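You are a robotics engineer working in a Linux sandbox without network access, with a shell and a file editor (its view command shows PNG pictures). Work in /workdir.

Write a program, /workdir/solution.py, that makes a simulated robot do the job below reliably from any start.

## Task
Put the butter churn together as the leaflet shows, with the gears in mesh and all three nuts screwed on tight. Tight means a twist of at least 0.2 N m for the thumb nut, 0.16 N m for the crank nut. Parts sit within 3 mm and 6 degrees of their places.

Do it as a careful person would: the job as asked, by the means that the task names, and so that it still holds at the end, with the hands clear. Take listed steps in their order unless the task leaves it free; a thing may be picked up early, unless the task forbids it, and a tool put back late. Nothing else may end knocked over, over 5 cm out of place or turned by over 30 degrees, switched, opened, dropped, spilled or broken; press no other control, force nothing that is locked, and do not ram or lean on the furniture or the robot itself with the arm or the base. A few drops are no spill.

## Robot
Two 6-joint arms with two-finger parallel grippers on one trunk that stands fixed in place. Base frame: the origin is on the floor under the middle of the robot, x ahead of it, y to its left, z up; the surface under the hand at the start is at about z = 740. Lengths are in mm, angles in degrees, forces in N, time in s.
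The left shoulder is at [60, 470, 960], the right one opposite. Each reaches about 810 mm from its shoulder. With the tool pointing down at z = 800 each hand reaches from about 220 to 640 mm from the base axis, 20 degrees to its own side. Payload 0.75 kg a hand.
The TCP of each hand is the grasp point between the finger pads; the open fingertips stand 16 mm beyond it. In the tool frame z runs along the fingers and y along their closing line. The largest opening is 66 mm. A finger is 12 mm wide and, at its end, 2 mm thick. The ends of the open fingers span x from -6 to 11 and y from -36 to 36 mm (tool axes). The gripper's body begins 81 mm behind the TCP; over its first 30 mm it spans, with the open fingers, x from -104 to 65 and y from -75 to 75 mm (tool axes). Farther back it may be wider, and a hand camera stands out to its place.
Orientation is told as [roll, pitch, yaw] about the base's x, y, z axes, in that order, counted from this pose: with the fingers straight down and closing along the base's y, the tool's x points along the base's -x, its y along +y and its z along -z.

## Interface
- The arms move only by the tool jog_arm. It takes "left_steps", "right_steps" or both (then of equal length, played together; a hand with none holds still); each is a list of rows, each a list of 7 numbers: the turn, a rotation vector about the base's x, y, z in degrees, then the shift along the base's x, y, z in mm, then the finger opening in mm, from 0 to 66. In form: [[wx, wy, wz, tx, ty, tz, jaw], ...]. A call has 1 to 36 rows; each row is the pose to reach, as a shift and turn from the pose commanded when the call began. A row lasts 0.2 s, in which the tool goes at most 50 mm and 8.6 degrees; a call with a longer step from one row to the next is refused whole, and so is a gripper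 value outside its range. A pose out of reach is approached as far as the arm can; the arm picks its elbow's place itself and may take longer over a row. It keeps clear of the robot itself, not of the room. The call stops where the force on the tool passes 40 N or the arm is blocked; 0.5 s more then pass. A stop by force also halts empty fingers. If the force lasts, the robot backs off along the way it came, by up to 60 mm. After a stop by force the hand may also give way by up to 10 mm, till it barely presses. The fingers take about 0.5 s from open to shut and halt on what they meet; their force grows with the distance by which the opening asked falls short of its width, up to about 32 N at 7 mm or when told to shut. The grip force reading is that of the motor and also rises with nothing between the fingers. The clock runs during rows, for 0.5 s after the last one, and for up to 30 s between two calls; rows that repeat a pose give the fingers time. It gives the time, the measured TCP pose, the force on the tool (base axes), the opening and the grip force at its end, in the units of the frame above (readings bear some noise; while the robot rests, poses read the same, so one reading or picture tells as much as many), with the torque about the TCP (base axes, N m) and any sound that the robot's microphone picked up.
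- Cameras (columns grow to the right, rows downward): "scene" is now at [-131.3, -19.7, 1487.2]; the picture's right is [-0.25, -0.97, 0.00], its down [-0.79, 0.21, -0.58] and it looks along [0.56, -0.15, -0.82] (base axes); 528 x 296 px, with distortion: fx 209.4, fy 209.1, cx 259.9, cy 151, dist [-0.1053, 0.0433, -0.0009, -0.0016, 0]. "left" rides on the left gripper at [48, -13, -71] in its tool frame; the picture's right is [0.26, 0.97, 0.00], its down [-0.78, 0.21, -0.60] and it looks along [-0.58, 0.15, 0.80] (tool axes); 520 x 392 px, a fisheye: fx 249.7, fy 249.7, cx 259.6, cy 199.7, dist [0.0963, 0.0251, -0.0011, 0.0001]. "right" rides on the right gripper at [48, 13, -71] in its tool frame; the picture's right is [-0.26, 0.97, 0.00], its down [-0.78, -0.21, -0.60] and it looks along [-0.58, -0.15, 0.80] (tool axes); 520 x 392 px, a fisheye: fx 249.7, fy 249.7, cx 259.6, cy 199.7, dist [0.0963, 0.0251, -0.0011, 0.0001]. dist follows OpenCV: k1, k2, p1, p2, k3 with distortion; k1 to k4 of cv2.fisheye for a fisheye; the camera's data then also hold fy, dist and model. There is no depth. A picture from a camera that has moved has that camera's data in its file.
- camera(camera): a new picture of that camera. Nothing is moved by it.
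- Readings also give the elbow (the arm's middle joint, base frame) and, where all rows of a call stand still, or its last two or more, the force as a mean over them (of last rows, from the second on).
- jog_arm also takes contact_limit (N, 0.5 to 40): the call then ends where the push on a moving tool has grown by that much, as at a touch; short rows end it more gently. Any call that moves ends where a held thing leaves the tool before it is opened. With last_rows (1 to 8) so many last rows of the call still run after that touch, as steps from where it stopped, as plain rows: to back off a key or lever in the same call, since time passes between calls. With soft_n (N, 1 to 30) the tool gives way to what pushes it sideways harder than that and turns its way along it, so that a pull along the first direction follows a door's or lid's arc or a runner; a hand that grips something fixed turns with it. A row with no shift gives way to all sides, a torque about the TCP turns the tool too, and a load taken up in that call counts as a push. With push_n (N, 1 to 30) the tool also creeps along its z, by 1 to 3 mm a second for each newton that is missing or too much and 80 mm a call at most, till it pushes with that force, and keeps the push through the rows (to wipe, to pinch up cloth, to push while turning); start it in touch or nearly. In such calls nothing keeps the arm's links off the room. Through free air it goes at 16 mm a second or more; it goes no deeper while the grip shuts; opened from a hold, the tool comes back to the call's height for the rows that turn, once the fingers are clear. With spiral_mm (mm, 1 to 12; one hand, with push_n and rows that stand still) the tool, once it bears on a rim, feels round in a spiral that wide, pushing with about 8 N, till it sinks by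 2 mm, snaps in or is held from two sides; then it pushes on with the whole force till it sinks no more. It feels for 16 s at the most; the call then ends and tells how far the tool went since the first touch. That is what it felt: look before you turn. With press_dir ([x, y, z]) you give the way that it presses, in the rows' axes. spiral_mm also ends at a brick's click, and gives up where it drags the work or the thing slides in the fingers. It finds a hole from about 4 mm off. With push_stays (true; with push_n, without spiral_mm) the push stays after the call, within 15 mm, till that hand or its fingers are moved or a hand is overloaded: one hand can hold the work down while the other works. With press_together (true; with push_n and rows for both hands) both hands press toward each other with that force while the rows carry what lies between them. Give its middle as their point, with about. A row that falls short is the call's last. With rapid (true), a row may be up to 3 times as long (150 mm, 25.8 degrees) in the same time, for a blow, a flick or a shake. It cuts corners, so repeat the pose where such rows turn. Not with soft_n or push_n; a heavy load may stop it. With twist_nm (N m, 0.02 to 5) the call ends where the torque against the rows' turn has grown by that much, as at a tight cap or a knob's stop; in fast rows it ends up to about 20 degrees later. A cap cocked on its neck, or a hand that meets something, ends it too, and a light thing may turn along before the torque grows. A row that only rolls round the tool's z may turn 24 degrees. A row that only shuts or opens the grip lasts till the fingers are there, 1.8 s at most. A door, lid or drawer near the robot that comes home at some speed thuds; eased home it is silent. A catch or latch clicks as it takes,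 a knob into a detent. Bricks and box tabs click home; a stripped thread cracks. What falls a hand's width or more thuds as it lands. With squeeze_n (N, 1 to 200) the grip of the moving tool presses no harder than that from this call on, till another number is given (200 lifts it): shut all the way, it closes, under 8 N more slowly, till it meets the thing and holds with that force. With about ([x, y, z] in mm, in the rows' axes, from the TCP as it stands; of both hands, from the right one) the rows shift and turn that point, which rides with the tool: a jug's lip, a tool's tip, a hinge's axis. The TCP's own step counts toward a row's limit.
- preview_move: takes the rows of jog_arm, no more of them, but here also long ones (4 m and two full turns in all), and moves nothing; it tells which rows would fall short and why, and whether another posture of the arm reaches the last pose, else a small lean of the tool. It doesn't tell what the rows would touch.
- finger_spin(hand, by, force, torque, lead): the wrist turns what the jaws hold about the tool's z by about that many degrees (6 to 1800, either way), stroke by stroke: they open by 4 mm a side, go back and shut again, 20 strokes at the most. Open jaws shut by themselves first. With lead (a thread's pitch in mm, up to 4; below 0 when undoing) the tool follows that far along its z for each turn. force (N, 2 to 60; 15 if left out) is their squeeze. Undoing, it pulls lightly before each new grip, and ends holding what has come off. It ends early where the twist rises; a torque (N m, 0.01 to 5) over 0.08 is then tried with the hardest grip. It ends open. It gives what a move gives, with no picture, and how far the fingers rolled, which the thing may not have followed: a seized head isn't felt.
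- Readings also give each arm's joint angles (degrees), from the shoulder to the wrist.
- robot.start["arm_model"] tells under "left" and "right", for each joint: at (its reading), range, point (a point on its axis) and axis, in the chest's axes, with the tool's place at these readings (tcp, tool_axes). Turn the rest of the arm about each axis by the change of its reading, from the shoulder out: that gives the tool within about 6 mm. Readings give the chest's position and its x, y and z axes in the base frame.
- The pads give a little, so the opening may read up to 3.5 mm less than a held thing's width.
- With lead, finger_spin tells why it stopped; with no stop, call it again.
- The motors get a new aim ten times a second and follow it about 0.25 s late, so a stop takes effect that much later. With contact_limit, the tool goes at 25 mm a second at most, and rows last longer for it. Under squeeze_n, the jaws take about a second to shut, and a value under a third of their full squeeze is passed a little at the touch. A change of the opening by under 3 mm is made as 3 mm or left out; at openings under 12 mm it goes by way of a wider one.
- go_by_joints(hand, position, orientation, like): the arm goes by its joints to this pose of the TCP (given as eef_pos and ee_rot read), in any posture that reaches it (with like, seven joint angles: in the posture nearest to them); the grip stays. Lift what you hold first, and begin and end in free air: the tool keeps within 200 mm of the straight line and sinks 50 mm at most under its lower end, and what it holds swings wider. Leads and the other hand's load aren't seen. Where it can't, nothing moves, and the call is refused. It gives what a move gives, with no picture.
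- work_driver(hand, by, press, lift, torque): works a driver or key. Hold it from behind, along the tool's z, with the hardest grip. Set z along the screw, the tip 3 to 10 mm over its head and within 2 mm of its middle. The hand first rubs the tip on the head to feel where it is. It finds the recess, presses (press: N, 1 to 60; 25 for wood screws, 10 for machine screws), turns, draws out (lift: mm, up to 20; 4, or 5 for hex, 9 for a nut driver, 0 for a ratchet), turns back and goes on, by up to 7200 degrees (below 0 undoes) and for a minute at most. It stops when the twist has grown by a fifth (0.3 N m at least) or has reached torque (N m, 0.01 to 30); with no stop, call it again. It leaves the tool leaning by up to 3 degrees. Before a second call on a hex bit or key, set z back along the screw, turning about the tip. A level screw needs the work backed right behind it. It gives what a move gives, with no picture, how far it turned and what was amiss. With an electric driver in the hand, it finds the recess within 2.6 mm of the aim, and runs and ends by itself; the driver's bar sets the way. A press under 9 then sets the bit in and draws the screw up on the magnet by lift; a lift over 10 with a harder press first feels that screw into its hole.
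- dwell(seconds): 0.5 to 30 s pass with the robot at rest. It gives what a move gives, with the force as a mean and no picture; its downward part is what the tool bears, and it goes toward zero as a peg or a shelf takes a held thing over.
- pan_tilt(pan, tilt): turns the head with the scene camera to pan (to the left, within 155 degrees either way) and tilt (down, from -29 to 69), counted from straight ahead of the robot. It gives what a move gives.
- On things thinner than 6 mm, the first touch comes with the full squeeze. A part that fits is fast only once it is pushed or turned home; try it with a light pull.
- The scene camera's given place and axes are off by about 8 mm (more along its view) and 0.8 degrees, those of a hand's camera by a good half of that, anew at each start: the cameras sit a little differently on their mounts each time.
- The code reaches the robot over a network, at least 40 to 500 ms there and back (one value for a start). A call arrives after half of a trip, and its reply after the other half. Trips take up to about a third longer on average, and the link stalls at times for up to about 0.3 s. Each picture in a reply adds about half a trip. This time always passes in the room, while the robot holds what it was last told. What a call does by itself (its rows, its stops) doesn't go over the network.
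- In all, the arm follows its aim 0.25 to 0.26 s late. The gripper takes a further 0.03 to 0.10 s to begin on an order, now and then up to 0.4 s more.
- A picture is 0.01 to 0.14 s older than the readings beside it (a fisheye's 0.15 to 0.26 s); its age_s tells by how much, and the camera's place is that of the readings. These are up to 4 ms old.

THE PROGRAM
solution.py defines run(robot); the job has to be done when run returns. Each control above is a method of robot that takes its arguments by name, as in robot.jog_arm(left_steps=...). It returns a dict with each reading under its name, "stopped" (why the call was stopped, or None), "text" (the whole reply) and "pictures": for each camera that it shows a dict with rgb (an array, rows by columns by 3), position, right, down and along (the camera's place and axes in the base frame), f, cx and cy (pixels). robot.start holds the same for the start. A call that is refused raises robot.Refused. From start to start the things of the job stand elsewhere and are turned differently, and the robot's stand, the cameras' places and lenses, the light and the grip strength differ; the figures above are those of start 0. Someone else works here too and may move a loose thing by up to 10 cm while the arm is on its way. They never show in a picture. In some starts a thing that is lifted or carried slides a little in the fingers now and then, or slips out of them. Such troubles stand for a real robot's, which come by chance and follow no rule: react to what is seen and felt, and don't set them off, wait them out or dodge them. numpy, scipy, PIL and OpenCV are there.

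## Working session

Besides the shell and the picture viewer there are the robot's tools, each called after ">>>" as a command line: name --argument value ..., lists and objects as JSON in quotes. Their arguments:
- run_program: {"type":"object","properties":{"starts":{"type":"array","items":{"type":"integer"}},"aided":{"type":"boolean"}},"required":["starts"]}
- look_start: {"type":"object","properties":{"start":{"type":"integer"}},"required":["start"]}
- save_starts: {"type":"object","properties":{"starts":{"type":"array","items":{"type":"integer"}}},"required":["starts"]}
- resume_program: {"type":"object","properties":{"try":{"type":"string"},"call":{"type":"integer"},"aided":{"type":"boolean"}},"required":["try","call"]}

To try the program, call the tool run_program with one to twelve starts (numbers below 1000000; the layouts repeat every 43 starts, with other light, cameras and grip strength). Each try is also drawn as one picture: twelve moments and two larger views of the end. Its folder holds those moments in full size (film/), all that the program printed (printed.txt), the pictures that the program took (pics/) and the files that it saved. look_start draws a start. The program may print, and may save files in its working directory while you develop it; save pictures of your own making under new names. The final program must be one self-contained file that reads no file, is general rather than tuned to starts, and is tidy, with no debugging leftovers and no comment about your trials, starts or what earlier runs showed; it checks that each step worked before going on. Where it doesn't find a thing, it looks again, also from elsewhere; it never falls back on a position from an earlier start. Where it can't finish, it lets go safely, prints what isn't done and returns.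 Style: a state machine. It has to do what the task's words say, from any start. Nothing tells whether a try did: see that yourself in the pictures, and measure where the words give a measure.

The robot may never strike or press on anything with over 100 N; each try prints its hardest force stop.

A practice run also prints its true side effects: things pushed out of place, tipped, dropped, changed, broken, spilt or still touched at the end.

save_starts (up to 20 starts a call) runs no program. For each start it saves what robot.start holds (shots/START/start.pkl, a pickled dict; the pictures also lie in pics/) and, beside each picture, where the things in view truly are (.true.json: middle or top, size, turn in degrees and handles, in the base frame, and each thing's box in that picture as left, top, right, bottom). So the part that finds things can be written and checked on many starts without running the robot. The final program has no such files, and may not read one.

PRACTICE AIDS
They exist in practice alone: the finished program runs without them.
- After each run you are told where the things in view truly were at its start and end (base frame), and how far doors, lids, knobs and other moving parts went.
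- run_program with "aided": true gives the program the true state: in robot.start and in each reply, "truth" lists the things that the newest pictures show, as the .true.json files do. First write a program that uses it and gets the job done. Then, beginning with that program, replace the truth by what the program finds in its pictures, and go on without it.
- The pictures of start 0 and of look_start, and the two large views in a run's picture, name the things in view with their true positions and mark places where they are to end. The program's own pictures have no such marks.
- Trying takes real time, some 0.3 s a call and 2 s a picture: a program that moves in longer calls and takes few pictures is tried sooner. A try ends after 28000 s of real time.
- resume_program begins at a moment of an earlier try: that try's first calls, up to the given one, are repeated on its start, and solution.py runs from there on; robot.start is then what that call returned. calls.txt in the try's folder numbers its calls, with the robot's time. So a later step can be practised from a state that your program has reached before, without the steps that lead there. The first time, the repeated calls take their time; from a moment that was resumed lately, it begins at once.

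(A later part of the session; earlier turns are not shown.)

>>> run_program --starts '[88,89,90,92,93,94,95,96,97,98]' --aided true

```text
start 88: the program ran to its end; ended at 906 s after 341 calls; force stops 0; side effects: none; picture: runs/047_start88/film.png
truly, at the start (base frame, mm): churn frame middle [523.0, 40.0, 814.0], turned -90.0 degrees; churn jar middle [591.0, 201.0, 796.0], turned -90.0 degrees; churn paddle middle [589.0, 448.0, 817.0], turned -90.0 degrees; churn lid middle [589.0, 334.0, 759.0], turned -90.0 degrees; churn bridge middle [578.0, -180.0, 768.0], turned -90.0 degrees; small gear middle [538.0, -112.0, 754.0], turned -90.0 degrees; large gear middle [456.0, -128.0, 760.0], turned -90.0 degrees; crank middle [421.0, -377.0, 757.0], turned 158.0 degrees; thumb nut middle [679.0, -383.0, 754.0], turned -98.0 degrees; thumb nut middle [505.0, -310.0, 753.0], turned -2.0 degrees; crank nut middle [498.0, -230.0, 755.0], turned -90.0 degrees; coffee jug middle [627.0, 700.0, 975.0], turned 0.0 degrees; tablet dish middle [490.0, 895.0, 910.0], turned 180.0 degrees; radio volume knob middle [749.0, 688.0, 956.0], turned to 0.0 degrees (shut 0.0, open 270.0); radio tuning knob middle [749.0, 641.0, 956.0], turned to 0.0 degrees (shut 0.0, open 270.0); right buffet top drawer middle [575.0, 900.0, 776.0], slid to 0.0 (shut 0.0, open 290.0)
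truly, at the end (base frame, mm): churn frame middle [291.0, -48.0, 814.0], turned -97.0 degrees; churn jar middle [291.0, -49.0, 802.0], turned -129.0 degrees; churn paddle middle [275.0, -54.0, 819.0], turned 133.0 degrees; churn lid middle [589.0, 334.0, 759.0], turned -90.0 degrees; churn bridge middle [578.0, -180.0, 768.0], turned -90.0 degrees; small gear middle [538.0, -112.0, 754.0], turned -90.0 degrees; large gear middle [456.0, -128.0, 760.0], turned -90.0 degrees; crank middle [421.0, -377.0, 757.0], turned 158.0 degrees; thumb nut middle [679.0, -383.0, 754.0], turned -98.0 degrees; thumb nut middle [505.0, -310.0, 753.0], turned -2.0 degrees; crank nut middle [498.0, -230.0, 755.0], turned -90.0 degrees; enamel tray middle [517.0, -210.0, 747.0], turned -90.0 degrees; enamel tray middle [589.0, 320.0, 750.0], turned -90.0 degrees; coffee jug middle [627.0, 700.0, 975.0], turned 0.0 degrees
truly, parts that move: radio volume knob turns from 0 (shut) to 270 (open) degrees: 0 at the start, 0 to 0 on the way, 0 at the end; radio tuning knob turns from 0 (shut) to 270 (open) degrees: 0 at the start, 0 to 0 on the way, 0 at the end; right buffet top drawer slides from 0 (shut) to 290 (open) mm: 0 at the start, 0 to 0 on the way, 0 at the end
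INJECT paddle f 0.92 (321.4,3.5,936.3 yaw -59.1 tilt 0.4)
put_on: the paddle slipped out of the left hand
find: the paddle is gone from its place
survey: the paddle is not to be seen
pick: the paddle is not where it was
pick: the left hand cannot reach [591. 108. 884.]
pick: the fingers closed to 0 mm, not on the paddle
find: the paddle is gone from its place
Not in place: paddle, lid, bridge, first thumb nut, second thumb nut, small gear, large gear, crank, crank nut calls 341 cpu 599 MB 179

start 89: the program ran to its end; ended at 884 s after 395 calls; force stops 0; side effects: none; picture: runs/047_start89/film.png
truly, at the start (base frame, mm): churn frame middle [523.0, 90.0, 814.0], turned -90.0 degrees; churn jar middle [591.0, 251.0, 796.0], turned -90.0 degrees; churn paddle middle [544.0, 533.0, 817.0], turned -136.0 degrees; churn lid middle [589.0, 384.0, 759.0], turned -90.0 degrees; churn bridge middle [578.0, -130.0, 768.0], turned -90.0 degrees; small gear middle [538.0, -62.0, 754.0], turned -90.0 degrees; large gear middle [456.0, -78.0, 760.0], turned -90.0 degrees; crank middle [433.0, -208.0, 763.0], turned -90.0 degrees; thumb nut middle [510.0, -310.0, 747.0], turned 169.0 degrees; thumb nut middle [551.0, -240.0, 753.0], turned -176.0 degrees; crank nut middle [492.0, -252.0, 755.0], turned 68.0 degrees; coffee jug middle [627.0, 750.0, 975.0], turned 0.0 degrees; tablet dish middle [490.0, 945.0, 910.0], turned 180.0 degrees; enamel tray middle [518.0, -160.0, 747.0], turned -90.0 degrees; right buffet top drawer middle [575.0, 950.0, 776.0], slid to 0.0 (shut 0.0, open 290.0); radio tuning knob middle [749.0, 691.0, 956.0], turned to 0.0 degrees (shut 0.0, open 270.0)
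truly, at the end (base frame, mm): churn frame middle [286.0, -39.0, 814.0], turned -97.0 degrees; churn jar middle [286.0, -41.0, 802.0], turned -150.0 degrees; churn paddle middle [274.0, -28.0, 831.0], turned -101.0 degrees; churn lid middle [589.0, 384.0, 759.0], turned -90.0 degrees; churn bridge middle [578.0, -130.0, 768.0], turned -90.0 degrees; small gear middle [538.0, -62.0, 754.0], turned -90.0 degrees; large gear middle [456.0, -78.0, 760.0], turned -90.0 degrees; crank middle [433.0, -208.0, 763.0], turned -90.0 degrees; thumb nut middle [510.0, -310.0, 747.0], turned 169.0 degrees; thumb nut middle [551.0, -240.0, 753.0], turned -176.0 degrees; crank nut middle [492.0, -252.0, 755.0], turned 68.0 degrees; enamel tray middle [589.0, 370.0, 750.0], turned -90.0 degrees; enamel tray middle [518.0, -160.0, 747.0], turned -90.0 degrees
truly, parts that move: right buffet top drawer slides from 0 (shut) to 290 (open) mm: 0 at the start, 0 to 0 on the way, 0 at the end; radio tuning knob turns from 0 (shut) to 270 (open) degrees: 0 at the start, 0 to 0 on the way, 0 at the end; radio volume knob turns from 0 (shut) to 270 (open) degrees: 0 at the start, 0 to 0 on the way, 0 at the end
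INJECT paddle f 0.11 (525.2,475.3,810.8 yaw 36.6 tilt 1.0)
put_on: the paddle slipped out of the left hand
find: the paddle is gone from its place
put_on: the paddle slipped out of the left hand
find: the paddle is gone from its place
inspect: the paddle does not sit in its place
find: the paddle is gone from its place
survey: the paddle is not to be seen
Not in place: paddle, lid, bridge, first thumb nut, second thumb nut, small gear, large gear, crank, crank nut calls 395 cpu 610 MB 182

start 90: the program ran to its end; ended at 941 s after 357 calls; force stops 0; side effects: none; picture: runs/047_start90/film.png
truly, at the start (base frame, mm): churn frame middle [523.0, 40.0, 814.0], turned -90.0 degrees; churn jar middle [591.0, 201.0, 796.0], turned -90.0 degrees; churn paddle middle [615.0, 443.0, 817.0], turned 105.0 degrees; churn lid middle [589.0, 334.0, 759.0], turned -90.0 degrees; churn bridge middle [578.0, -180.0, 768.0], turned -90.0 degrees; small gear middle [538.0, -112.0, 754.0], turned -90.0 degrees; large gear middle [456.0, -128.0, 760.0], turned -90.0 degrees; crank middle [433.0, -258.0, 763.0], turned -90.0 degrees; thumb nut middle [619.0, -312.0, 753.0], turned -112.0 degrees; thumb nut middle [528.0, -308.0, 753.0], turned -90.0 degrees; crank nut middle [498.0, -230.0, 755.0], turned -90.0 degrees; tablet dish middle [490.0, 895.0, 910.0], turned 180.0 degrees; coffee jug middle [627.0, 700.0, 975.0], turned 0.0 degrees; right buffet top drawer middle [575.0, 900.0, 776.0], slid to 0.0 (shut 0.0, open 290.0); radio volume knob middle [749.0, 688.0, 956.0], turned to 0.0 degrees (shut 0.0, open 270.0); radio tuning knob middle [749.0, 641.0, 956.0], turned to 0.0 degrees (shut 0.0, open 270.0)
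truly, at the end (base frame, mm): churn frame middle [290.0, -42.0, 814.0], turned -98.0 degrees; churn jar middle [289.0, -42.0, 802.0], turned -124.0 degrees; churn paddle middle [281.0, -57.0, 832.0], turned 15.0 degrees; churn lid middle [589.0, 334.0, 759.0], turned -90.0 degrees; churn bridge middle [578.0, -180.0, 768.0], turned -90.0 degrees; small gear middle [538.0, -112.0, 754.0], turned -90.0 degrees; large gear middle [456.0, -128.0, 760.0], turned -90.0 degrees; crank middle [433.0, -258.0, 763.0], turned -90.0 degrees; thumb nut middle [619.0, -312.0, 753.0], turned -112.0 degrees; thumb nut middle [528.0, -308.0, 753.0], turned -90.0 degrees; crank nut middle [498.0, -230.0, 755.0], turned -90.0 degrees; enamel tray middle [518.0, -210.0, 747.0], turned -90.0 degrees; enamel tray middle [589.0, 320.0, 750.0], turned -90.0 degrees; coffee jug middle [627.0, 700.0, 975.0], turned 0.0 degrees
truly, parts that move: right buffet top drawer slides from 0 (shut) to 290 (open) mm: 0 at the start, 0 to 0 on the way, 0 at the end; radio volume knob turns from 0 (shut) to 270 (open) degrees: 0 at the start, 0 to 0 on the way, 0 at the end; radio tuning knob turns from 0 (shut) to 270 (open) degrees: 0 at the start, 0 to 0 on the way, 0 at the end
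INJECT paddle f 0.96 (314.9,-8.0,914.6 yaw -45.2 tilt 0.1)
put_on: the paddle slipped out of the left hand
find: the paddle is gone from its place
survey: the paddle is not to be seen
pick: the paddle is not where it was
pick: the paddle is not where it was
find: the paddle is gone from its place
pick: the fingers closed to 0 mm, not on the paddle
Not in place: paddle, lid, bridge, first thumb nut, second thumb nut, small gear, large gear, crank, crank nut calls 357 cpu 568 MB 181

start 92: the program ran to its end; ended at 1404 s after 657 calls; force stops 0; side effects: none; picture: runs/047_start92/film.png
truly, at the start (base frame, mm): churn frame middle [540.0, -66.0, 814.0], turned -87.0 degrees; churn jar middle [591.0, 101.0, 796.0], turned -90.0 degrees; churn paddle middle [566.0, 383.0, 817.0], turned -163.0 degrees; churn lid middle [589.0, 234.0, 759.0], turned -90.0 degrees; churn bridge middle [578.0, -280.0, 768.0], turned -90.0 degrees; small gear middle [538.0, -212.0, 754.0], turned -90.0 degrees; large gear middle [456.0, -228.0, 760.0], turned -90.0 degrees; crank middle [433.0, -358.0, 763.0], turned -90.0 degrees; thumb nut middle [615.0, -390.0, 753.0], turned -65.0 degrees; thumb nut middle [509.0, -421.0, 753.0], turned -143.0 degrees; crank nut middle [498.0, -330.0, 755.0], turned -90.0 degrees; enamel tray middle [518.0, -310.0, 747.0], turned -90.0 degrees; enamel tray middle [589.0, 220.0, 750.0], turned -90.0 degrees; butter churn leaflet middle [748.0, -60.0, 873.0], turned -90.0 degrees
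truly, at the end (base frame, mm): churn frame middle [296.0, -62.0, 814.0], turned -88.0 degrees; churn jar middle [297.0, -62.0, 802.0], turned -109.0 degrees; churn paddle middle [297.0, -63.0, 829.0], turned 45.0 degrees; churn lid middle [297.0, -62.0, 859.0], turned -140.0 degrees; churn bridge middle [287.0, -62.0, 895.0], turned -88.0 degrees; small gear middle [356.0, -100.0, 760.0], turned -122.0 degrees; large gear middle [456.0, -228.0, 760.0], turned -90.0 degrees; crank middle [433.0, -358.0, 763.0], turned -90.0 degrees; thumb nut middle [320.0, -126.0, 888.0], turned -120.0 degrees; thumb nut middle [316.0, 2.0, 888.0], turned -91.0 degrees; crank nut middle [498.0, -330.0, 755.0], turned -90.0 degrees; enamel tray middle [518.0, -310.0, 747.0], turned -90.0 degrees; coffee jug middle [627.0, 600.0, 975.0], turned 0.0 degrees; enamel tray middle [589.0, 220.0, 750.0], turned -90.0 degrees; radio tuning knob middle [749.0, 541.0, 956.0], turned to 0.0 degrees (shut 0.0, open 270.0)
truly, parts that move: radio tuning knob turns from 0 (shut) to 270 (open) degrees: 0 at the start, 0 to 0 on the way, 0 at the end; radio volume knob turns from 0 (shut) to 270 (open) degrees: 0 at the start, 0 to 0 on the way, 0 at the end
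INJECT paddle f 0.86 (332.2,4.3,922.1 yaw -30.1 tilt 0.1)
put_on: the paddle slipped out of the left hand
pick: the first thumb nut slipped out of the right hand
INJECT first thumb nut f 0.28 (531.7,-312.7,816.9 yaw 39.5 tilt 1.5)
put_on: the first thumb nut slipped out of the right hand
INJECT small gear f 0.77 (355.9,-99.1,887.9 yaw -31.1 tilt 0.3)
put_on: the small gear slipped out of the right hand
find: the small gear is gone from its place
pick: no hand can take the small gear where it is
pick: no hand can take the small gear where it is
pick: no hand can take the small gear where it is
pick: no hand can take the small gear where it is
pick: no hand can take the small gear where it is
Not in place: small gear, large gear, crank, crank nut. calls 657 cpu 333 MB 189

start 93: the program ran to its end; ended at 1507 s after 776 calls; force stops 0; side effects: none; picture: runs/047_start93/film.png
truly, at the start (base frame, mm): churn frame middle [523.0, 40.0, 814.0], turned -90.0 degrees; churn jar middle [591.0, 201.0, 796.0], turned -90.0 degrees; churn paddle middle [589.0, 448.0, 817.0], turned -90.0 degrees; churn lid middle [589.0, 334.0, 759.0], turned -90.0 degrees; churn bridge middle [578.0, -180.0, 768.0], turned -90.0 degrees; small gear middle [538.0, -112.0, 754.0], turned -90.0 degrees; large gear middle [456.0, -128.0, 760.0], turned -90.0 degrees; crank middle [433.0, -258.0, 763.0], turned -90.0 degrees; thumb nut middle [597.0, -316.0, 753.0], turned 20.0 degrees; thumb nut middle [480.0, -287.0, 753.0], turned -98.0 degrees; crank nut middle [498.0, -230.0, 755.0], turned -90.0 degrees; tablet dish middle [490.0, 895.0, 910.0], turned 180.0 degrees; coffee jug middle [627.0, 700.0, 975.0], turned 0.0 degrees; enamel tray middle [518.0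, -210.0, 747.0], turned -90.0 degrees; right buffet top drawer middle [575.0, 900.0, 776.0], slid to 0.0 (shut 0.0, open 290.0); radio volume knob middle [749.0, 688.0, 956.0], turned to 0.0 degrees (shut 0.0, open 270.0)
truly, at the end (base frame, mm): churn frame middle [296.0, -46.0, 814.0], turned -100.0 degrees; churn jar middle [296.0, -47.0, 802.0], turned -137.0 degrees; churn paddle middle [296.0, -46.0, 829.0], turned -160.0 degrees; churn lid middle [296.0, -46.0, 859.0], turned -57.0 degrees; churn bridge middle [287.0, -44.0, 895.0], turned -100.0 degrees; small gear middle [296.0, -45.0, 890.0], turned 14.0 degrees; large gear middle [255.0, -38.0, 895.0], turned 156.0 degrees; crank middle [254.0, -41.0, 919.0], turned -113.0 degrees; thumb nut middle [329.0, 13.0, 888.0], turned -88.0 degrees; thumb nut middle [307.0, -113.0, 888.0], turned 137.0 degrees; enamel tray middle [509.0, -203.0, 747.0], turned -89.0 degrees; enamel tray middle [589.0, 320.0, 750.0], turned -90.0 degrees; coffee jug middle [627.0, 700.0, 975.0], turned 0.0 degrees
truly, parts that move: right buffet top drawer slides from 0 (shut) to 290 (open) mm: 0 at the start, 0 to 0 on the way, 0 at the end; radio volume knob turns from 0 (shut) to 270 (open) degrees: 0 at the start, 0 to 0 on the way, 0 at the end; radio tuning knob turns from 0 (shut) to 270 (open) degrees: 0 at the start, 0 to 0 on the way, 0 at the end
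INJECT lid f 0.68 (388.4,73.4,881.2 yaw -39.3 tilt 0.2)
put_on: the lid slipped out of the left hand
INJECT large gear f 0.36 (398.5,-105.1,828.7 yaw 0.7 tilt 0.3)
put_on: the large gear slipped out of the right hand
INJECT crank nut f 0.92 (278.5,-58.3,928.4 yaw 177.0 tilt 0.4)
put_on: the crank nut slipped out of the right hand
find: the crank nut is gone from its place
pick: no hand can take the crank nut where it is
pick: the fingers closed to 0 mm, not on the crank nut
pick: no hand can take the crank nut where it is
pick: no hand can take the crank nut where it is
pick: no hand can take the crank nut where it is
Not in place: crank nut. calls 776 cpu 388 MB 191

start 94: the program ran to its end; ended at 702 s after 340 calls; force stops 0; side effects: none; picture: runs/047_start94/film.png
truly, at the start (base frame, mm): churn frame middle [523.0, -10.0, 814.0], turned -90.0 degrees; churn jar middle [591.0, 151.0, 796.0], turned -90.0 degrees; churn paddle middle [543.0, 430.0, 817.0], turned -133.0 degrees; churn lid middle [589.0, 284.0, 759.0], turned -90.0 degrees; churn bridge middle [578.0, -230.0, 768.0], turned -90.0 degrees; small gear middle [538.0, -162.0, 754.0], turned -90.0 degrees; large gear middle [456.0, -178.0, 760.0], turned -90.0 degrees; crank middle [342.0, -318.0, 757.0], turned 173.0 degrees; thumb nut middle [593.0, -358.0, 753.0], turned -90.0 degrees; thumb nut middle [504.0, -338.0, 753.0], turned 17.0 degrees; crank nut middle [480.0, -288.0, 755.0], turned -66.0 degrees; enamel tray middle [518.0, -260.0, 747.0], turned -90.0 degrees
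truly, at the end (base frame, mm): 
truly, parts that move: radio tuning knob turns from 0 (shut) to 270 (open) degrees: 0 at the start, 0 to 0 on the way, 0 at the end; radio volume knob turns from 0 (shut) to 270 (open) degrees: 0 at the start, 0 to 0 on the way, 0 at the end
INJECT lid f 0.98 (304.6,-31.7,916.4 yaw -41.5 tilt 0.2)
put_on: the lid slipped out of the left hand
find: the lid is gone from its place
pick: the lid is not where it was
pick: the lid is not where it was
pick: the fingers closed to 0 mm, not on the lid
pick: the lid is not where it was
find: the lid is gone from its place
Not in place: lid, bridge, first thumb nut, second thumb nut, small gear, large gear, crank, crank nut. calls 340 cpu 291 MB 175

start 95: the program ran to its end; ended at 1597 s after 711 calls; force stops 0; side effects: none; picture: runs/047_start95/film.png
truly, at the start (base frame, mm): churn frame middle [523.0, 40.0, 814.0], turned -90.0 degrees; churn jar middle [591.0, 201.0, 796.0], turned -90.0 degrees; churn paddle middle [553.0, 484.0, 817.0], turned 37.0 degrees; churn lid middle [589.0, 334.0, 759.0], turned -90.0 degrees; churn bridge middle [578.0, -180.0, 768.0], turned -90.0 degrees; small gear middle [538.0, -112.0, 754.0], turned -90.0 degrees; large gear middle [456.0, -128.0, 760.0], turned -90.0 degrees; crank middle [282.0, -252.0, 757.0], turned 87.0 degrees; thumb nut middle [593.0, -308.0, 753.0], turned -90.0 degrees; thumb nut middle [494.0, -288.0, 753.0], turned 8.0 degrees; crank nut middle [498.0, -230.0, 755.0], turned -90.0 degrees; enamel tray middle [518.0, -210.0, 747.0], turned -90.0 degrees; butter churn leaflet middle [748.0, 40.0, 873.0], turned -90.0 degrees; enamel tray middle [589.0, 320.0, 750.0], turned -90.0 degrees
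truly, at the end (base frame, mm): churn frame middle [290.0, -40.0, 814.0], turned -99.0 degrees; churn jar middle [291.0, -41.0, 802.0], turned -141.0 degrees; churn paddle middle [290.0, -41.0, 829.0], turned -33.0 degrees; churn lid middle [291.0, -41.0, 859.0], turned -62.0 degrees; churn bridge middle [281.0, -39.0, 895.0], turned -99.0 degrees; small gear middle [291.0, -42.0, 890.0], turned -123.0 degrees; large gear middle [249.0, -33.0, 895.0], turned -92.0 degrees; crank middle [250.0, -30.0, 919.0], turned 88.0 degrees; thumb nut middle [322.0, 19.0, 888.0], turned 44.0 degrees; thumb nut middle [302.0, -107.0, 888.0], turned -118.0 degrees; crank nut middle [334.0, -96.0, 761.0], turned 42.0 degrees; enamel tray middle [518.0, -210.0, 747.0], turned -90.0 degrees; enamel tray middle [588.0, 320.0, 750.0], turned -90.0 degrees; coffee jug middle [627.0, 700.0, 975.0], turned 0.0 degrees
truly, parts that move: radio tuning knob turns from 0 (shut) to 270 (open) degrees: 0 at the start, 0 to 0 on the way, 0 at the end; radio volume knob turns from 0 (shut) to 270 (open) degrees: 0 at the start, 0 to 0 on the way, 0 at the end
Traceback (most recent call last):
  File "solution.py", line 710, in likeness
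    field = picture.sample(pixels, picture.grain(blur))
  File "solution.py", line 615, in sample
    values = cv2.remap(self.image if image is None else image, grid[..., 0], grid[..., 1],
cv2.error: OpenCV(4.12.0) /io/opencv/modules/imgproc/src/imgwarp.cpp:1703: error: (-215:Assertion failed) !_map1.empty() in function 'remap'

INJECT lid f 0.73 (377.1,65.6,890.4 yaw -37.2 tilt 0.2)
put_on: the lid slipped out of the left hand
INJECT bridge f 0.38 (486.4,-133.9,822.2 yaw -3.0 tilt 0.6)
put_on: the bridge slipped out of the right hand
find: the bridge is gone from its place
INJECT crank nut f 0.69 (337.5,-96.0,917.0 yaw 131.9 tilt 0.6)
put_on: the crank nut slipped out of the right hand
Traceback (most recent call last):
cv2.error: OpenCV(4.12.0) /io/opencv/modules/imgproc/src/imgwarp.cpp:1703: error: (-215:Assertion failed) !_ma calls 711 cpu 387 MB 179

start 96: the program ran to its end; ended at 1081 s after 470 calls; force stops 0; side effects: none; picture: runs/047_start96/film.png
truly, at the start (base frame, mm): churn frame middle [523.0, 40.0, 814.0], turned -90.0 degrees; churn jar middle [591.0, 201.0, 796.0], turned -90.0 degrees; churn paddle middle [566.0, 449.0, 817.0], turned 0.0 degrees; churn lid middle [589.0, 334.0, 759.0], turned -90.0 degrees; churn bridge middle [578.0, -180.0, 768.0], turned -90.0 degrees; small gear middle [538.0, -112.0, 754.0], turned -90.0 degrees; large gear middle [456.0, -128.0, 760.0], turned -90.0 degrees; crank middle [367.0, -243.0, 757.0], turned -75.0 degrees; thumb nut middle [613.0, -315.0, 753.0], turned 0.0 degrees; thumb nut middle [528.0, -308.0, 753.0], turned -90.0 degrees; crank nut middle [458.0, -234.0, 755.0], turned 66.0 degrees; coffee jug middle [627.0, 700.0, 975.0], turned 0.0 degrees; tablet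 dish middle [490.0, 895.0, 910.0], turned 180.0 degrees; enamel tray middle [518.0, -210.0, 747.0], turned -90.0 degrees; right buffet top drawer middle [575.0, 900.0, 776.0], slid to 0.0 (shut 0.0, open 290.0); radio volume knob middle [749.0, 688.0, 956.0], turned to 0.0 degrees (shut 0.0, open 270.0)
truly, at the end (base frame, mm): churn frame middle [289.0, -45.0, 814.0], turned -98.0 degrees; churn jar middle [289.0, -43.0, 802.0], turned -127.0 degrees; churn paddle middle [289.0, -44.0, 829.0], turned -58.0 degrees; churn lid middle [289.0, -43.0, 859.0], turned -101.0 degrees; churn bridge middle [257.0, -230.0, 747.0], turned -151.0 degrees; small gear middle [538.0, -112.0, 754.0], turned -90.0 degrees; large gear middle [456.0, -128.0, 760.0], turned -90.0 degrees; crank middle [367.0, -243.0, 757.0], turned -75.0 degrees; thumb nut middle [613.0, -315.0, 753.0], turned 0.0 degrees; thumb nut middle [528.0, -308.0, 753.0], turned -90.0 degrees; crank nut middle [458.0, -234.0, 755.0], turned 66.0 degrees; enamel tray middle [518.0, -210.0, 747.0], turned -90.0 degrees; enamel tray middle [589.0, 320.0, 750.0], turned -90.0 degrees; coffee jug middle [627.0, 700.0, 975.0], turned 0.0 degrees
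truly, parts that move: right buffet top drawer slides from 0 (shut) to 290 (open) mm: 0 at the start, 0 to 0 on the way, 0 at the end; radio volume knob turns from 0 (shut) to 270 (open) degrees: 0 at the start, 0 to 0 on the way, 0 at the end; radio tuning knob turns from 0 (shut) to 270 (open) degrees: 0 at the start, 0 to 0 on the way, 0 at the end
INJECT lid f 0.75 (370.0,56.9,903.8 yaw -34.0 tilt 0.4)
put_on: the lid slipped out of the left hand
INJECT bridge f 0.88 (340.9,-65.1,919.9 yaw -7.0 tilt 0.2)
put_on: the bridge slipped out of the right hand
put_on: the bridge stays 17 mm above its seat
find: the bridge is gone from its place
find: the bridge is gone from its place
find: the bridge is gone from its place
find: the bridge is gone from its place
find: the bridge is gone from its place
Not in place: bridge, first thumb nut, second thumb nut, small gear, large gear, crank, crank nut. calls 470 cpu 545 MB 165

start 97: the program ran to its end; ended at 1272 s after 740 calls; force stops 0; side effects: none; picture: runs/047_start97/film.png
truly, at the start (base frame, mm): churn frame middle [523.0, -60.0, 814.0], turned -90.0 degrees; churn jar middle [592.0, 101.0, 796.0], turned -90.0 degrees; churn paddle middle [577.0, 369.0, 817.0], turned -36.0 degrees; churn lid middle [596.0, 243.0, 760.0], turned 17.0 degrees; churn bridge middle [578.0, -280.0, 768.0], turned -90.0 degrees; small gear middle [538.0, -212.0, 754.0], turned -90.0 degrees; large gear middle [456.0, -228.0, 760.0], turned -90.0 degrees; crank middle [433.0, -358.0, 763.0], turned -90.0 degrees; thumb nut middle [617.0, -413.0, 753.0], turned -70.0 degrees; thumb nut middle [528.0, -408.0, 753.0], turned -90.0 degrees; crank nut middle [498.0, -330.0, 755.0], turned -90.0 degrees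; enamel tray middle [518.0, -310.0, 747.0], turned -90.0 degrees; enamel tray middle [590.0, 220.0, 750.0], turned -90.0 degrees; butter churn leaflet middle [748.0, -60.0, 873.0], turned -90.0 degrees
truly, at the end (base frame, mm): churn frame middle [295.0, -59.0, 814.0], turned -90.0 degrees; churn jar middle [296.0, -61.0, 802.0], turned -118.0 degrees; churn paddle middle [296.0, -61.0, 829.0], turned -91.0 degrees; churn lid middle [296.0, -60.0, 859.0], turned -16.0 degrees; churn bridge middle [286.0, -60.0, 895.0], turned -90.0 degrees; small gear middle [296.0, -60.0, 890.0], turned -92.0 degrees; large gear middle [253.0, -60.0, 895.0], turned 79.0 degrees; crank middle [252.0, -63.0, 919.0], turned -100.0 degrees; thumb nut middle [317.0, 5.0, 888.0], turned -96.0 degrees; thumb nut middle [318.0, -123.0, 888.0], turned -159.0 degrees; crank nut middle [253.0, -60.0, 919.0], turned -114.0 degrees; enamel tray middle [518.0, -310.0, 747.0], turned -90.0 degrees; coffee jug middle [627.0, 600.0, 975.0], turned 0.0 degrees; enamel tray middle [589.0, 220.0, 750.0], turned -90.0 degrees
truly, parts that move: radio tuning knob turns from 0 (shut) to 270 (open) degrees: 0 at the start, 0 to 0 on the way, 0 at the end; radio volume knob turns from 0 (shut) to 270 (open) degrees: 0 at the start, 0 to 0 on the way, 0 at the end
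INJECT lid f 0.32 (500.5,152.7,822.0 yaw -12.7 tilt 1.0)
put_on: the lid slipped out of the left hand
INJECT first thumb nut f 0.27 (474.4,-337.7,813.4 yaw 46.5 tilt 1.6)
put_on: the first thumb nut slipped out of the right hand
INJECT large gear f 0.90 (276.4,-80.7,940.2 yaw 21.0 tilt 0.4)
put_on: the large gear slipped out of the right hand
The churn is put together. calls 740 cpu 233 MB 157

start 98: the program ran to its end; ended at 1929 s after 943 calls; force stops 0; side effects: none; picture: runs/047_start98/film.png
truly, at the start (base frame, mm): churn frame middle [523.0, -60.0, 814.0], turned -90.0 degrees; churn jar middle [591.0, 101.0, 796.0], turned -90.0 degrees; churn paddle middle [556.0, 384.0, 817.0], turned -63.0 degrees; churn lid middle [589.0, 234.0, 759.0], turned -90.0 degrees; churn bridge middle [578.0, -280.0, 768.0], turned -90.0 degrees; small gear middle [538.0, -212.0, 754.0], turned -90.0 degrees; large gear middle [456.0, -228.0, 760.0], turned -90.0 degrees; crank middle [319.0, -415.0, 757.0], turned -65.0 degrees; thumb nut middle [613.0, -408.0, 753.0], turned -22.0 degrees; thumb nut middle [467.0, -419.0, 753.0], turned -5.0 degrees; crank nut middle [459.0, -374.0, 755.0], turned -83.0 degrees; enamel tray middle [518.0, -310.0, 747.0], turned -90.0 degrees; enamel tray middle [589.0, 220.0, 750.0], turned -90.0 degrees
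truly, at the end (base frame, mm): churn frame middle [287.0, -57.0, 814.0], turned -89.0 degrees; churn jar middle [288.0, -59.0, 802.0], turned -108.0 degrees; churn paddle middle [288.0, -58.0, 829.0], turned 34.0 degrees; churn lid middle [289.0, -58.0, 859.0], turned -137.0 degrees; churn bridge middle [278.0, -57.0, 895.0], turned -89.0 degrees; large gear middle [245.0, -59.0, 895.0], turned -78.0 degrees; crank middle [249.0, -58.0, 919.0], turned 12.0 degrees; thumb nut middle [308.0, 7.0, 888.0], turned -39.0 degrees; thumb nut middle [310.0, -121.0, 888.0], turned -170.0 degrees; crank nut middle [245.0, -58.0, 919.0], turned -36.0 degrees; enamel tray middle [518.0, -310.0, 747.0], turned -90.0 degrees; coffee jug middle [627.0, 600.0, 975.0], turned 0.0 degrees; enamel tray middle [590.0, 220.0, 750.0], turned -90.0 degrees; radio tuning knob middle [749.0, 541.0, 956.0], turned to 0.0 degrees (shut 0.0, open 270.0)
truly, parts that move: radio tuning knob turns from 0 (shut) to 270 (open) degrees: 0 at the start, 0 to 0 on the way, 0 at the end; radio volume knob turns from 0 (shut) to 270 (open) degrees: 0 at the start, 0 to 0 on the way, 0 at the end
INJECT paddle f 0.93 (320.1,-7.3,939.8 yaw -23.0 tilt 0.3)
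put_on: the paddle slipped out of the left hand
find: the paddle is gone from its place
find: the paddle is gone from its place
INJECT lid f 0.45 (456.8,110.4,839.3 yaw -20.0 tilt 0.8)
put_on: the lid slipped out of the left hand
INJECT bridge f 0.32 (498.1,-215.1,817.8 yaw 0.9 tilt 1.0)
put_on: the bridge slipped out of the right hand
find: the bridge is gone from its place
pick: no hand can take the bridge where it is
find: the bridge is gone from its place
The churn is put together. calls 943 cpu 911 MB 186
```

```bash
cd /workdir; ls; wc -l src/*; ls runs | tail -15; cat src/p3_sight.py
```

```text
dev
pics
runs
shots
solution.py
src
start0
tools
   282 src/p1_geo.py
   279 src/p2_parts.py
   259 src/p3_sight.py
   334 src/p4_arm.py
   271 src/p5_bench.py
   419 src/p6_hand.py
   303 src/p7_job.py
  2147 total
046_start68
046_start69
046_start70
046_start71
046_start72
047_start88
047_start89
047_start90
047_start92
047_start93
047_start94
047_start95
047_start96
047_start97
047_start98
# ---------------------------------------------------------------- pictures

class Picture:
    """One camera picture with its lens."""

    def __init__(self, data):
        self.rgb = np.ascontiguousarray(data['rgb'])
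        self.image = cv2.GaussianBlur(self.rgb.astype(np.float32), (0, 0), 0.6)
        self.focal = np.array([data['f'], data.get('fy', data['f'])], float)
        self.centre = np.array([data['cx'], data['cy']], float)
        self.dist = np.asarray(data['dist'], float)
        self.fisheye = data['model'] == 'fisheye'
        axes = np.array([data['right'], data['down'], data['along']], float).T
        self.told = pose(data['position'], Rotation.from_matrix(axes).as_matrix())
        self.size = np.array(self.rgb.shape[1::-1])
        self.free = np.ones(self.rgb.shape[:2], np.uint8)
        self.maps = {}

    def project(self, points):
        """Pixels of points given in the camera's axes."""
        x, y, z = np.moveaxis(np.asarray(points, float), -1, 0)
        k = self.dist
        if self.fisheye:
            r = np.hypot(x, y) + 1e-12
            t = np.minimum(np.arctan2(r, z), 1.6)
            t2 = t * t
            scale = t * (1 + t2 * (k[0] + t2 * (k[1] + t2 * (k[2] + t2 * k[3])))) / r
            flat = np.stack([x * scale, y * scale], -1)
        else:
            x, y = x / np.maximum(z, 1e-3), y / np.maximum(z, 1e-3)
            r2 = x * x + y * y
            scale = 1 + r2 * (k[0] + r2 * (k[1] + r2 * k[4]))
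            flat = np.stack([x * scale + 2 * k[2] * x * y + k[3] * (r2 + 2 * x * x),
                             y * scale + k[2] * (r2 + 2 * y * y) + 2 * k[3] * x * y], -1)
        return flat * self.focal + self.centre

    def rays(self, pixels):
        flat = ((np.asarray(pixels, float) - self.centre) / self.focal).reshape(-1, 1, 2)
        undo = cv2.fisheye.undistortPoints if self.fisheye else cv2.undistortPoints
        flat = undo(flat, np.eye(3), self.dist).reshape(-1, 2)
        return unit(np.c_[flat, np.ones(len(flat))])

    def shows(self, pixels, border=3):
        inside = ((pixels > border) & (pixels < self.size - 1 - border)).all(-1)
        spots = np.clip(np.round(pixels).astype(int), 0, self.size - 1)
        return inside & (self.free[spots[..., 1], spots[..., 0]] > 0)

    def sample(self, pixels, image=None):
        grid = pixels.astype(np.float32).reshape(len(pixels), -1, 2)
        values = cv2.remap(self.image if image is None else image, grid[..., 0], grid[..., 1],
                           cv2.INTER_LINEAR, borderMode=cv2.BORDER_REPLICATE)
        return values.reshape(pixels.shape[:-1] + values.shape[2:])

    def normals(self, points, directions):
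        pixels = self.project(points)
        along = self.project(points + 0.05 * directions) - pixels
        along /= np.linalg.norm(along, axis=-1, keepdims=True) + 1e-12
        return pixels, np.stack([-along[..., 1], along[..., 0]], -1)

    def edge_table(self, pixels, normals, reach, lines):
        """For each half pixel across each point: the offset and strength of the likeliest edge near there."""
        offsets = np.arange(-reach - 1.0, reach + 1.01, 0.5, dtype=np.float32)
        along = np.c_[normals[:, 1], -normals[:, 0]]
        line = pixels[:, None] + offsets[None, :, None] * normals[:, None]
        before, middle, after = (self.sample(line + k * along[:, None]) for k in (-0.8, 0, 0.8))
        profile = (before + middle + after) / 3
        slope = np.linalg.norm(profile[:, 2:] - profile[:, :-2], axis=-1)
        if lines.any():
            grey = profile[lines].mean(-1)
            slope[lines] = 3 * (cv2.GaussianBlur(grey, (15, 1), 4) - cv2.GaussianBlur(grey, (5, 1), 1))[:, 1:-1]
        askew = np.linalg.norm(after - before, axis=-1)[:, 2:-2] / 1.6
        left, top, right = slope[:, :-2], slope[:, 1:-1], slope[:, 2:]
        offsets = offsets[2:-2]
        strength = ((top >= left) & (top > right) & (top > 2.5)) * top ** 3 / (top ** 2 + 2 * askew ** 2 + 1e-6)
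        exact = offsets + 0.25 * np.clip((left - right) / np.minimum(left - 2 * top + right, -1e-6), -1, 1)
        nearness = 1 / (1 + (offsets[:, None] - offsets) ** 2)
        best = ((strength / (strength + 8))[:, None, :] * nearness).argmax(2)
        return np.take_along_axis(exact, best, 1), np.take_along_axis(strength, best, 1)

    def grain(self, blur):
        """Map of the edges' directions, as the cosine and sine of twice their normal's angle."""
        if blur not in self.maps:
            smooth = cv2.GaussianBlur(self.image, (0, 0), 0.7)
            gx, gy = cv2.Sobel(smooth, -1, 1, 0) / 8, cv2.Sobel(smooth, -1, 0, 1) / 8
            xx, xy, yy = (gx * gx).sum(2), (gx * gy).sum(2), (gy * gy).sum(2)
            field = np.dstack([xx - yy, 2 * xy]) * (self.free / (xx + yy + 16))[..., None]
            self.maps[blur] = cv2.GaussianBlur(field, (0, 0), blur)
        return self.maps[blur]

    def tint(self, colour, blur):
        """Map from 0 to 1 of how well each pixel has the colour."""
        if (colour, blur) not in self.maps:
            match = np.clip(colour(*np.moveaxis(self.image, -1, 0)), 0, 1)
            self.maps[colour, blur] = cv2.GaussianBlur(match, (0, 0), blur)
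        return self.maps[colour, blur]

    def mask(self, shape, T):
        """Marks what a near shape covers."""
        covered = np.zeros_like(self.free)
        for solid in shape.solids:
            corners = np.vstack([solid.low, solid.high])
            points = np.vstack([a + np.linspace(0, 1, 7)[:, None] * (corners - a)[:, None] for a in corners])
            pixels = np.clip(self.project(apply(T, points.reshape(-1, 3))), -2000, 2000)
            cv2.fillConvexPoly(covered, cv2.convexHull(np.round(pixels).astype(np.int32)), 1)
        self.free = 1 - cv2.dilate(covered, np.ones((5, 5), np.uint8))
        self.maps = {}


# ---------------------------------------------------------------- fitting shapes to pictures
# Poses are in the camera's axes here; a doubt is the covariance of a step in the shape's own axes.

PROBE = 0.01
PROBES = [nudge(step) for step in PROBE * np.eye(6)]


def outline(picture, shape, T, screens=(), whole=False):
    """The shape's edge points that should show, with their directions and tags."""
    eye = inv(T)[:3, 3]
    points, directions, tags = shape.edges(eye)
    keep = np.ones(len(points), bool) if whole else picture.shows(picture.project(apply(T, points)))
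    keep[keep] = ~shape.hides(points[keep], eye)
    for other, U in screens:
        keep[keep] = ~other.hides(apply(inv(U) @ T, points[keep]), inv(U)[:3, 3])
    return points[keep], directions[keep], tags[keep]


def contour_sides(shape, T, points, directions):
    """For each edge point: 1 or -1 where the shape fills only that side of it, else 0."""
    eye = inv(T)[:3, 3]
    across = unit(np.cross(points - eye, directions))
    filled = [shape.hides(eye + 4 * (points + side * across - eye), eye, 0) for side in (0.7, -0.7)]
    return filled[0].astype(int) - filled[1]


def sketch(picture, shape, T, screens, count):
    """A sample of the shape's edge points, with their directions and the sides on which its colour lies."""
    points, directions, tags = outline(picture, shape, T, screens, whole=True)
    chosen = np.random.default_rng(0).permutation(len(points))[:count]
    points, directions = points[chosen], directions[chosen]
    return points, directions, contour_sides(shape, T, points, directions) * shape.painted(tags[chosen])


def likeness(picture, pixels, normals, sides, colour, blur):
    """For each point: how well the picture shows an edge there, with the colour on its filled side."""
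    field = picture.sample(pixels, picture.grain(blur))
    nx, ny = normals[..., 0], normals[..., 1]
    match = (field[..., 0] * (nx * nx - ny * ny) + field[..., 1] * 2 * nx * ny) * np.sqrt(blur)
    if colour:
        tint, gap = picture.tint(colour, blur), (1 + blur) * normals
        ahead, behind = picture.sample(pixels + gap, tint), picture.sample(pixels - gap, tint)
        match = match + 1.5 * sides * (ahead - behind) + 0.15 * (sides == 0) * (ahead + behind)
    return match * picture.shows(pixels)


def hunt(picture, shape, colour, T, doubt, screens=(), tries=150):
    """The pose within the doubt at which the shape's edges and colour match best."""
    random = np.random.default_rng(0)
    values, axes = np.linalg.eigh(doubt)
    scale = axes * np.sqrt(values)
    middle, width, merit = np.zeros(6), np.eye(6), 0.0
    for round_ in range(12):
        if round_ % 4 == 0:
            points, directions, sides = sketch(picture, shape, T @ nudge(scale @ middle), screens, 160)
            if len(points) < 8:
                return T, 0.0
        draws = middle + random.standard_normal((tries, 6)) @ width.T
        draws[0] = middle
        steps = draws @ scale.T
        turns = T[:3, :3] @ Rotation.from_rotvec(steps[:, 3:], degrees=True).as_matrix()
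        placed = points @ turns.transpose(0, 2, 1) + apply(T, steps[:, :3])[:, None]
        pixels, normals = picture.normals(placed, directions @ turns.transpose(0, 2, 1))
        scatter = np.sqrt(np.mean(((pixels - pixels[0]) * normals).sum(-1) ** 2))
        blur = min((1, 2, 4, 8), key=lambda b: abs(np.log(b * 3 / (scatter + 0.1))))
        merits = likeness(picture, pixels, normals, sides, colour, blur).mean(1) - 0.003 * (draws ** 2).sum(1)
        elite = draws[np.argsort(-merits)[:max(10, tries // 12)]]
        width = np.linalg.cholesky(0.45 * width @ width.T + 0.55 * np.cov(elite.T))
        middle, merit = elite.mean(0), float(merits.max())
    return T @ nudge(scale @ middle), merit


def sweep(picture, shape, colour, spots, lies, count=5):
    """The likeliest poses of a shape in the base frame, among these poses moved onto these spots."""
    view, spots = inv(picture.camera), np.c_[spots, np.zeros(len(spots))]
    best, cells = np.full((len(spots), 2), -1.0), np.unique(spots // 120, axis=0, return_inverse=True)[1].ravel()
    for cell, (index, lie) in itertools.product(np.unique(cells), enumerate(lies)):
        members = np.flatnonzero(cells == cell)
        if colour and shape.radius < 100:
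            hearts = picture.project(apply(view, apply(lie, shape.heart) + spots[members]))
            members = members[picture.sample(hearts[None], picture.tint(colour, 4))[0] > 0.1]
        if not len(members):
            continue
        middle = spots[members].mean(0)
        T = view @ shifted(lie, middle)
        points, directions, sides = sketch(picture, shape, T, (), 90)
        placed = apply(T, points)
        normals = picture.normals(placed, directions @ T[:3, :3].T)[1]
        pixels = picture.project(placed + ((spots[members] - middle) @ view[:3, :3].T)[:, None])
        merits = likeness(picture, pixels, normals, sides, colour, 2).mean(1)
        better = merits > best[members, 0]
        best[members[better]] = np.c_[merits, np.full(len(merits), index)][better]
    found = []
    while len(found) < count and len(best) and best[:, 0].max() > 0.25:
        k = best[:, 0].argmax()
        found.append((best[k, 0], shifted(lies[int(best[k, 1])], spots[k])))
        best[np.linalg.norm(spots - spots[k], axis=1) < 10 + shape.radius / 3, 0] = -1
    return found


class Fit:
    """A shape drawn onto a picture's edges, from a start that is near the truth."""

    def __init__(self, picture, shape, start, expected, doubt, screens=(), contour=False):
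        self.expected, self.belief = expected, np.linalg.inv(doubt)
        self.pose, self.support, self.count, self.merit, self.weights = start, 0.0, 0, 0.0, np.zeros((6, 6))
        self.random = np.random.default_rng(0)
        for limit, stages in ((300, ((12, 3.0), (8, 1.5))), (900, ((4, 0), (4, 0)))):
            self.points, self.directions, self.tags = outline(picture, shape, self.pose, screens)
            if contour and len(self.points):
                self.keep(contour_sides(shape, self.pose, self.points, self.directions) != 0)
            if len(self.points) < 12:
                return
            self.keep(self.random.permutation(len(self.points))[:limit])
            for reach, scatter in stages:
                self.draw(picture, reach, scatter)
        self.count = len(self.points)
        self.matched = (self.strength > 5) & (np.abs(self.offsets) < 0.9)
        self.support = float(self.matched.mean())

    def keep(self, chosen):
        self.points, self.directions, self.tags = self.points[chosen], self.directions[chosen], self.tags[chosen]

    def draw(self, picture, reach, scatter):
        """Lets many poses, scattered by so many pixels, sink onto the edges, and takes the best."""
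        T, count = self.pose, len(self.points)
        self.pixels, normals = picture.normals(apply(T, self.points), self.directions @ T[:3, :3].T)
        moved = picture.project(np.array([apply(T @ step, self.points) for step in PROBES]))
        slopes = ((moved - self.pixels) * normals).sum(-1) / PROBE
        squares = (slopes[:, None] * slopes).reshape(36, count).T
        places, strengths = picture.edge_table(self.pixels, normals, reach, self.tags == 'line')
        astray, share = step_of(inv(T) @ self.expected), min(1, 80 / count)
        soft = np.linalg.cholesky(np.linalg.inv(6 * slopes @ slopes.T / count + self.belief * scatter ** 2 + 1e-9 * np.eye(6)))
        steps = np.zeros((1, 6))
        for width in (scatter, scatter / 2) if scatter else (0,):
            if width:
                steps = np.vstack([steps, np.resize(steps, (60, 6)) + width * self.random.standard_normal((60, 6)) @ soft.T])
            for kernel in np.geomspace(max(width * 0.7, 1), 0.8, 9):
                shifts = steps @ slopes
                cells = np.arange(count), np.clip(np.round(2 * (shifts + reach)).astype(int), 0, places.shape[1] - 1)
                offsets, strength = places[cells] - shifts, strengths[cells]
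                clear = share * strength / (strength + 8)
                merits = (clear * np.exp(-offsets ** 2)).sum(1) - 0.15 * ((astray - steps) @ self.belief * (astray - steps)).sum(1)
                weight = 4 * clear / (1 + (offsets / kernel) ** 2) ** 2
                weights = (weight @ squares).reshape(-1, 6, 6)
                pull = (weight * offsets) @ slopes.T + (astray - steps) @ self.belief
                steps = steps + 1.5 * np.linalg.solve(weights + self.belief, pull[..., None])[..., 0]
            order = np.argsort(-merits)
            steps = steps[order[:5]]
        self.pose, self.merit, self.weights = T @ nudge(steps[0]), float(merits[order[0]]), weights[order[0]]
        self.offsets, self.strength = offsets[order[0]], strength[order[0]]
```

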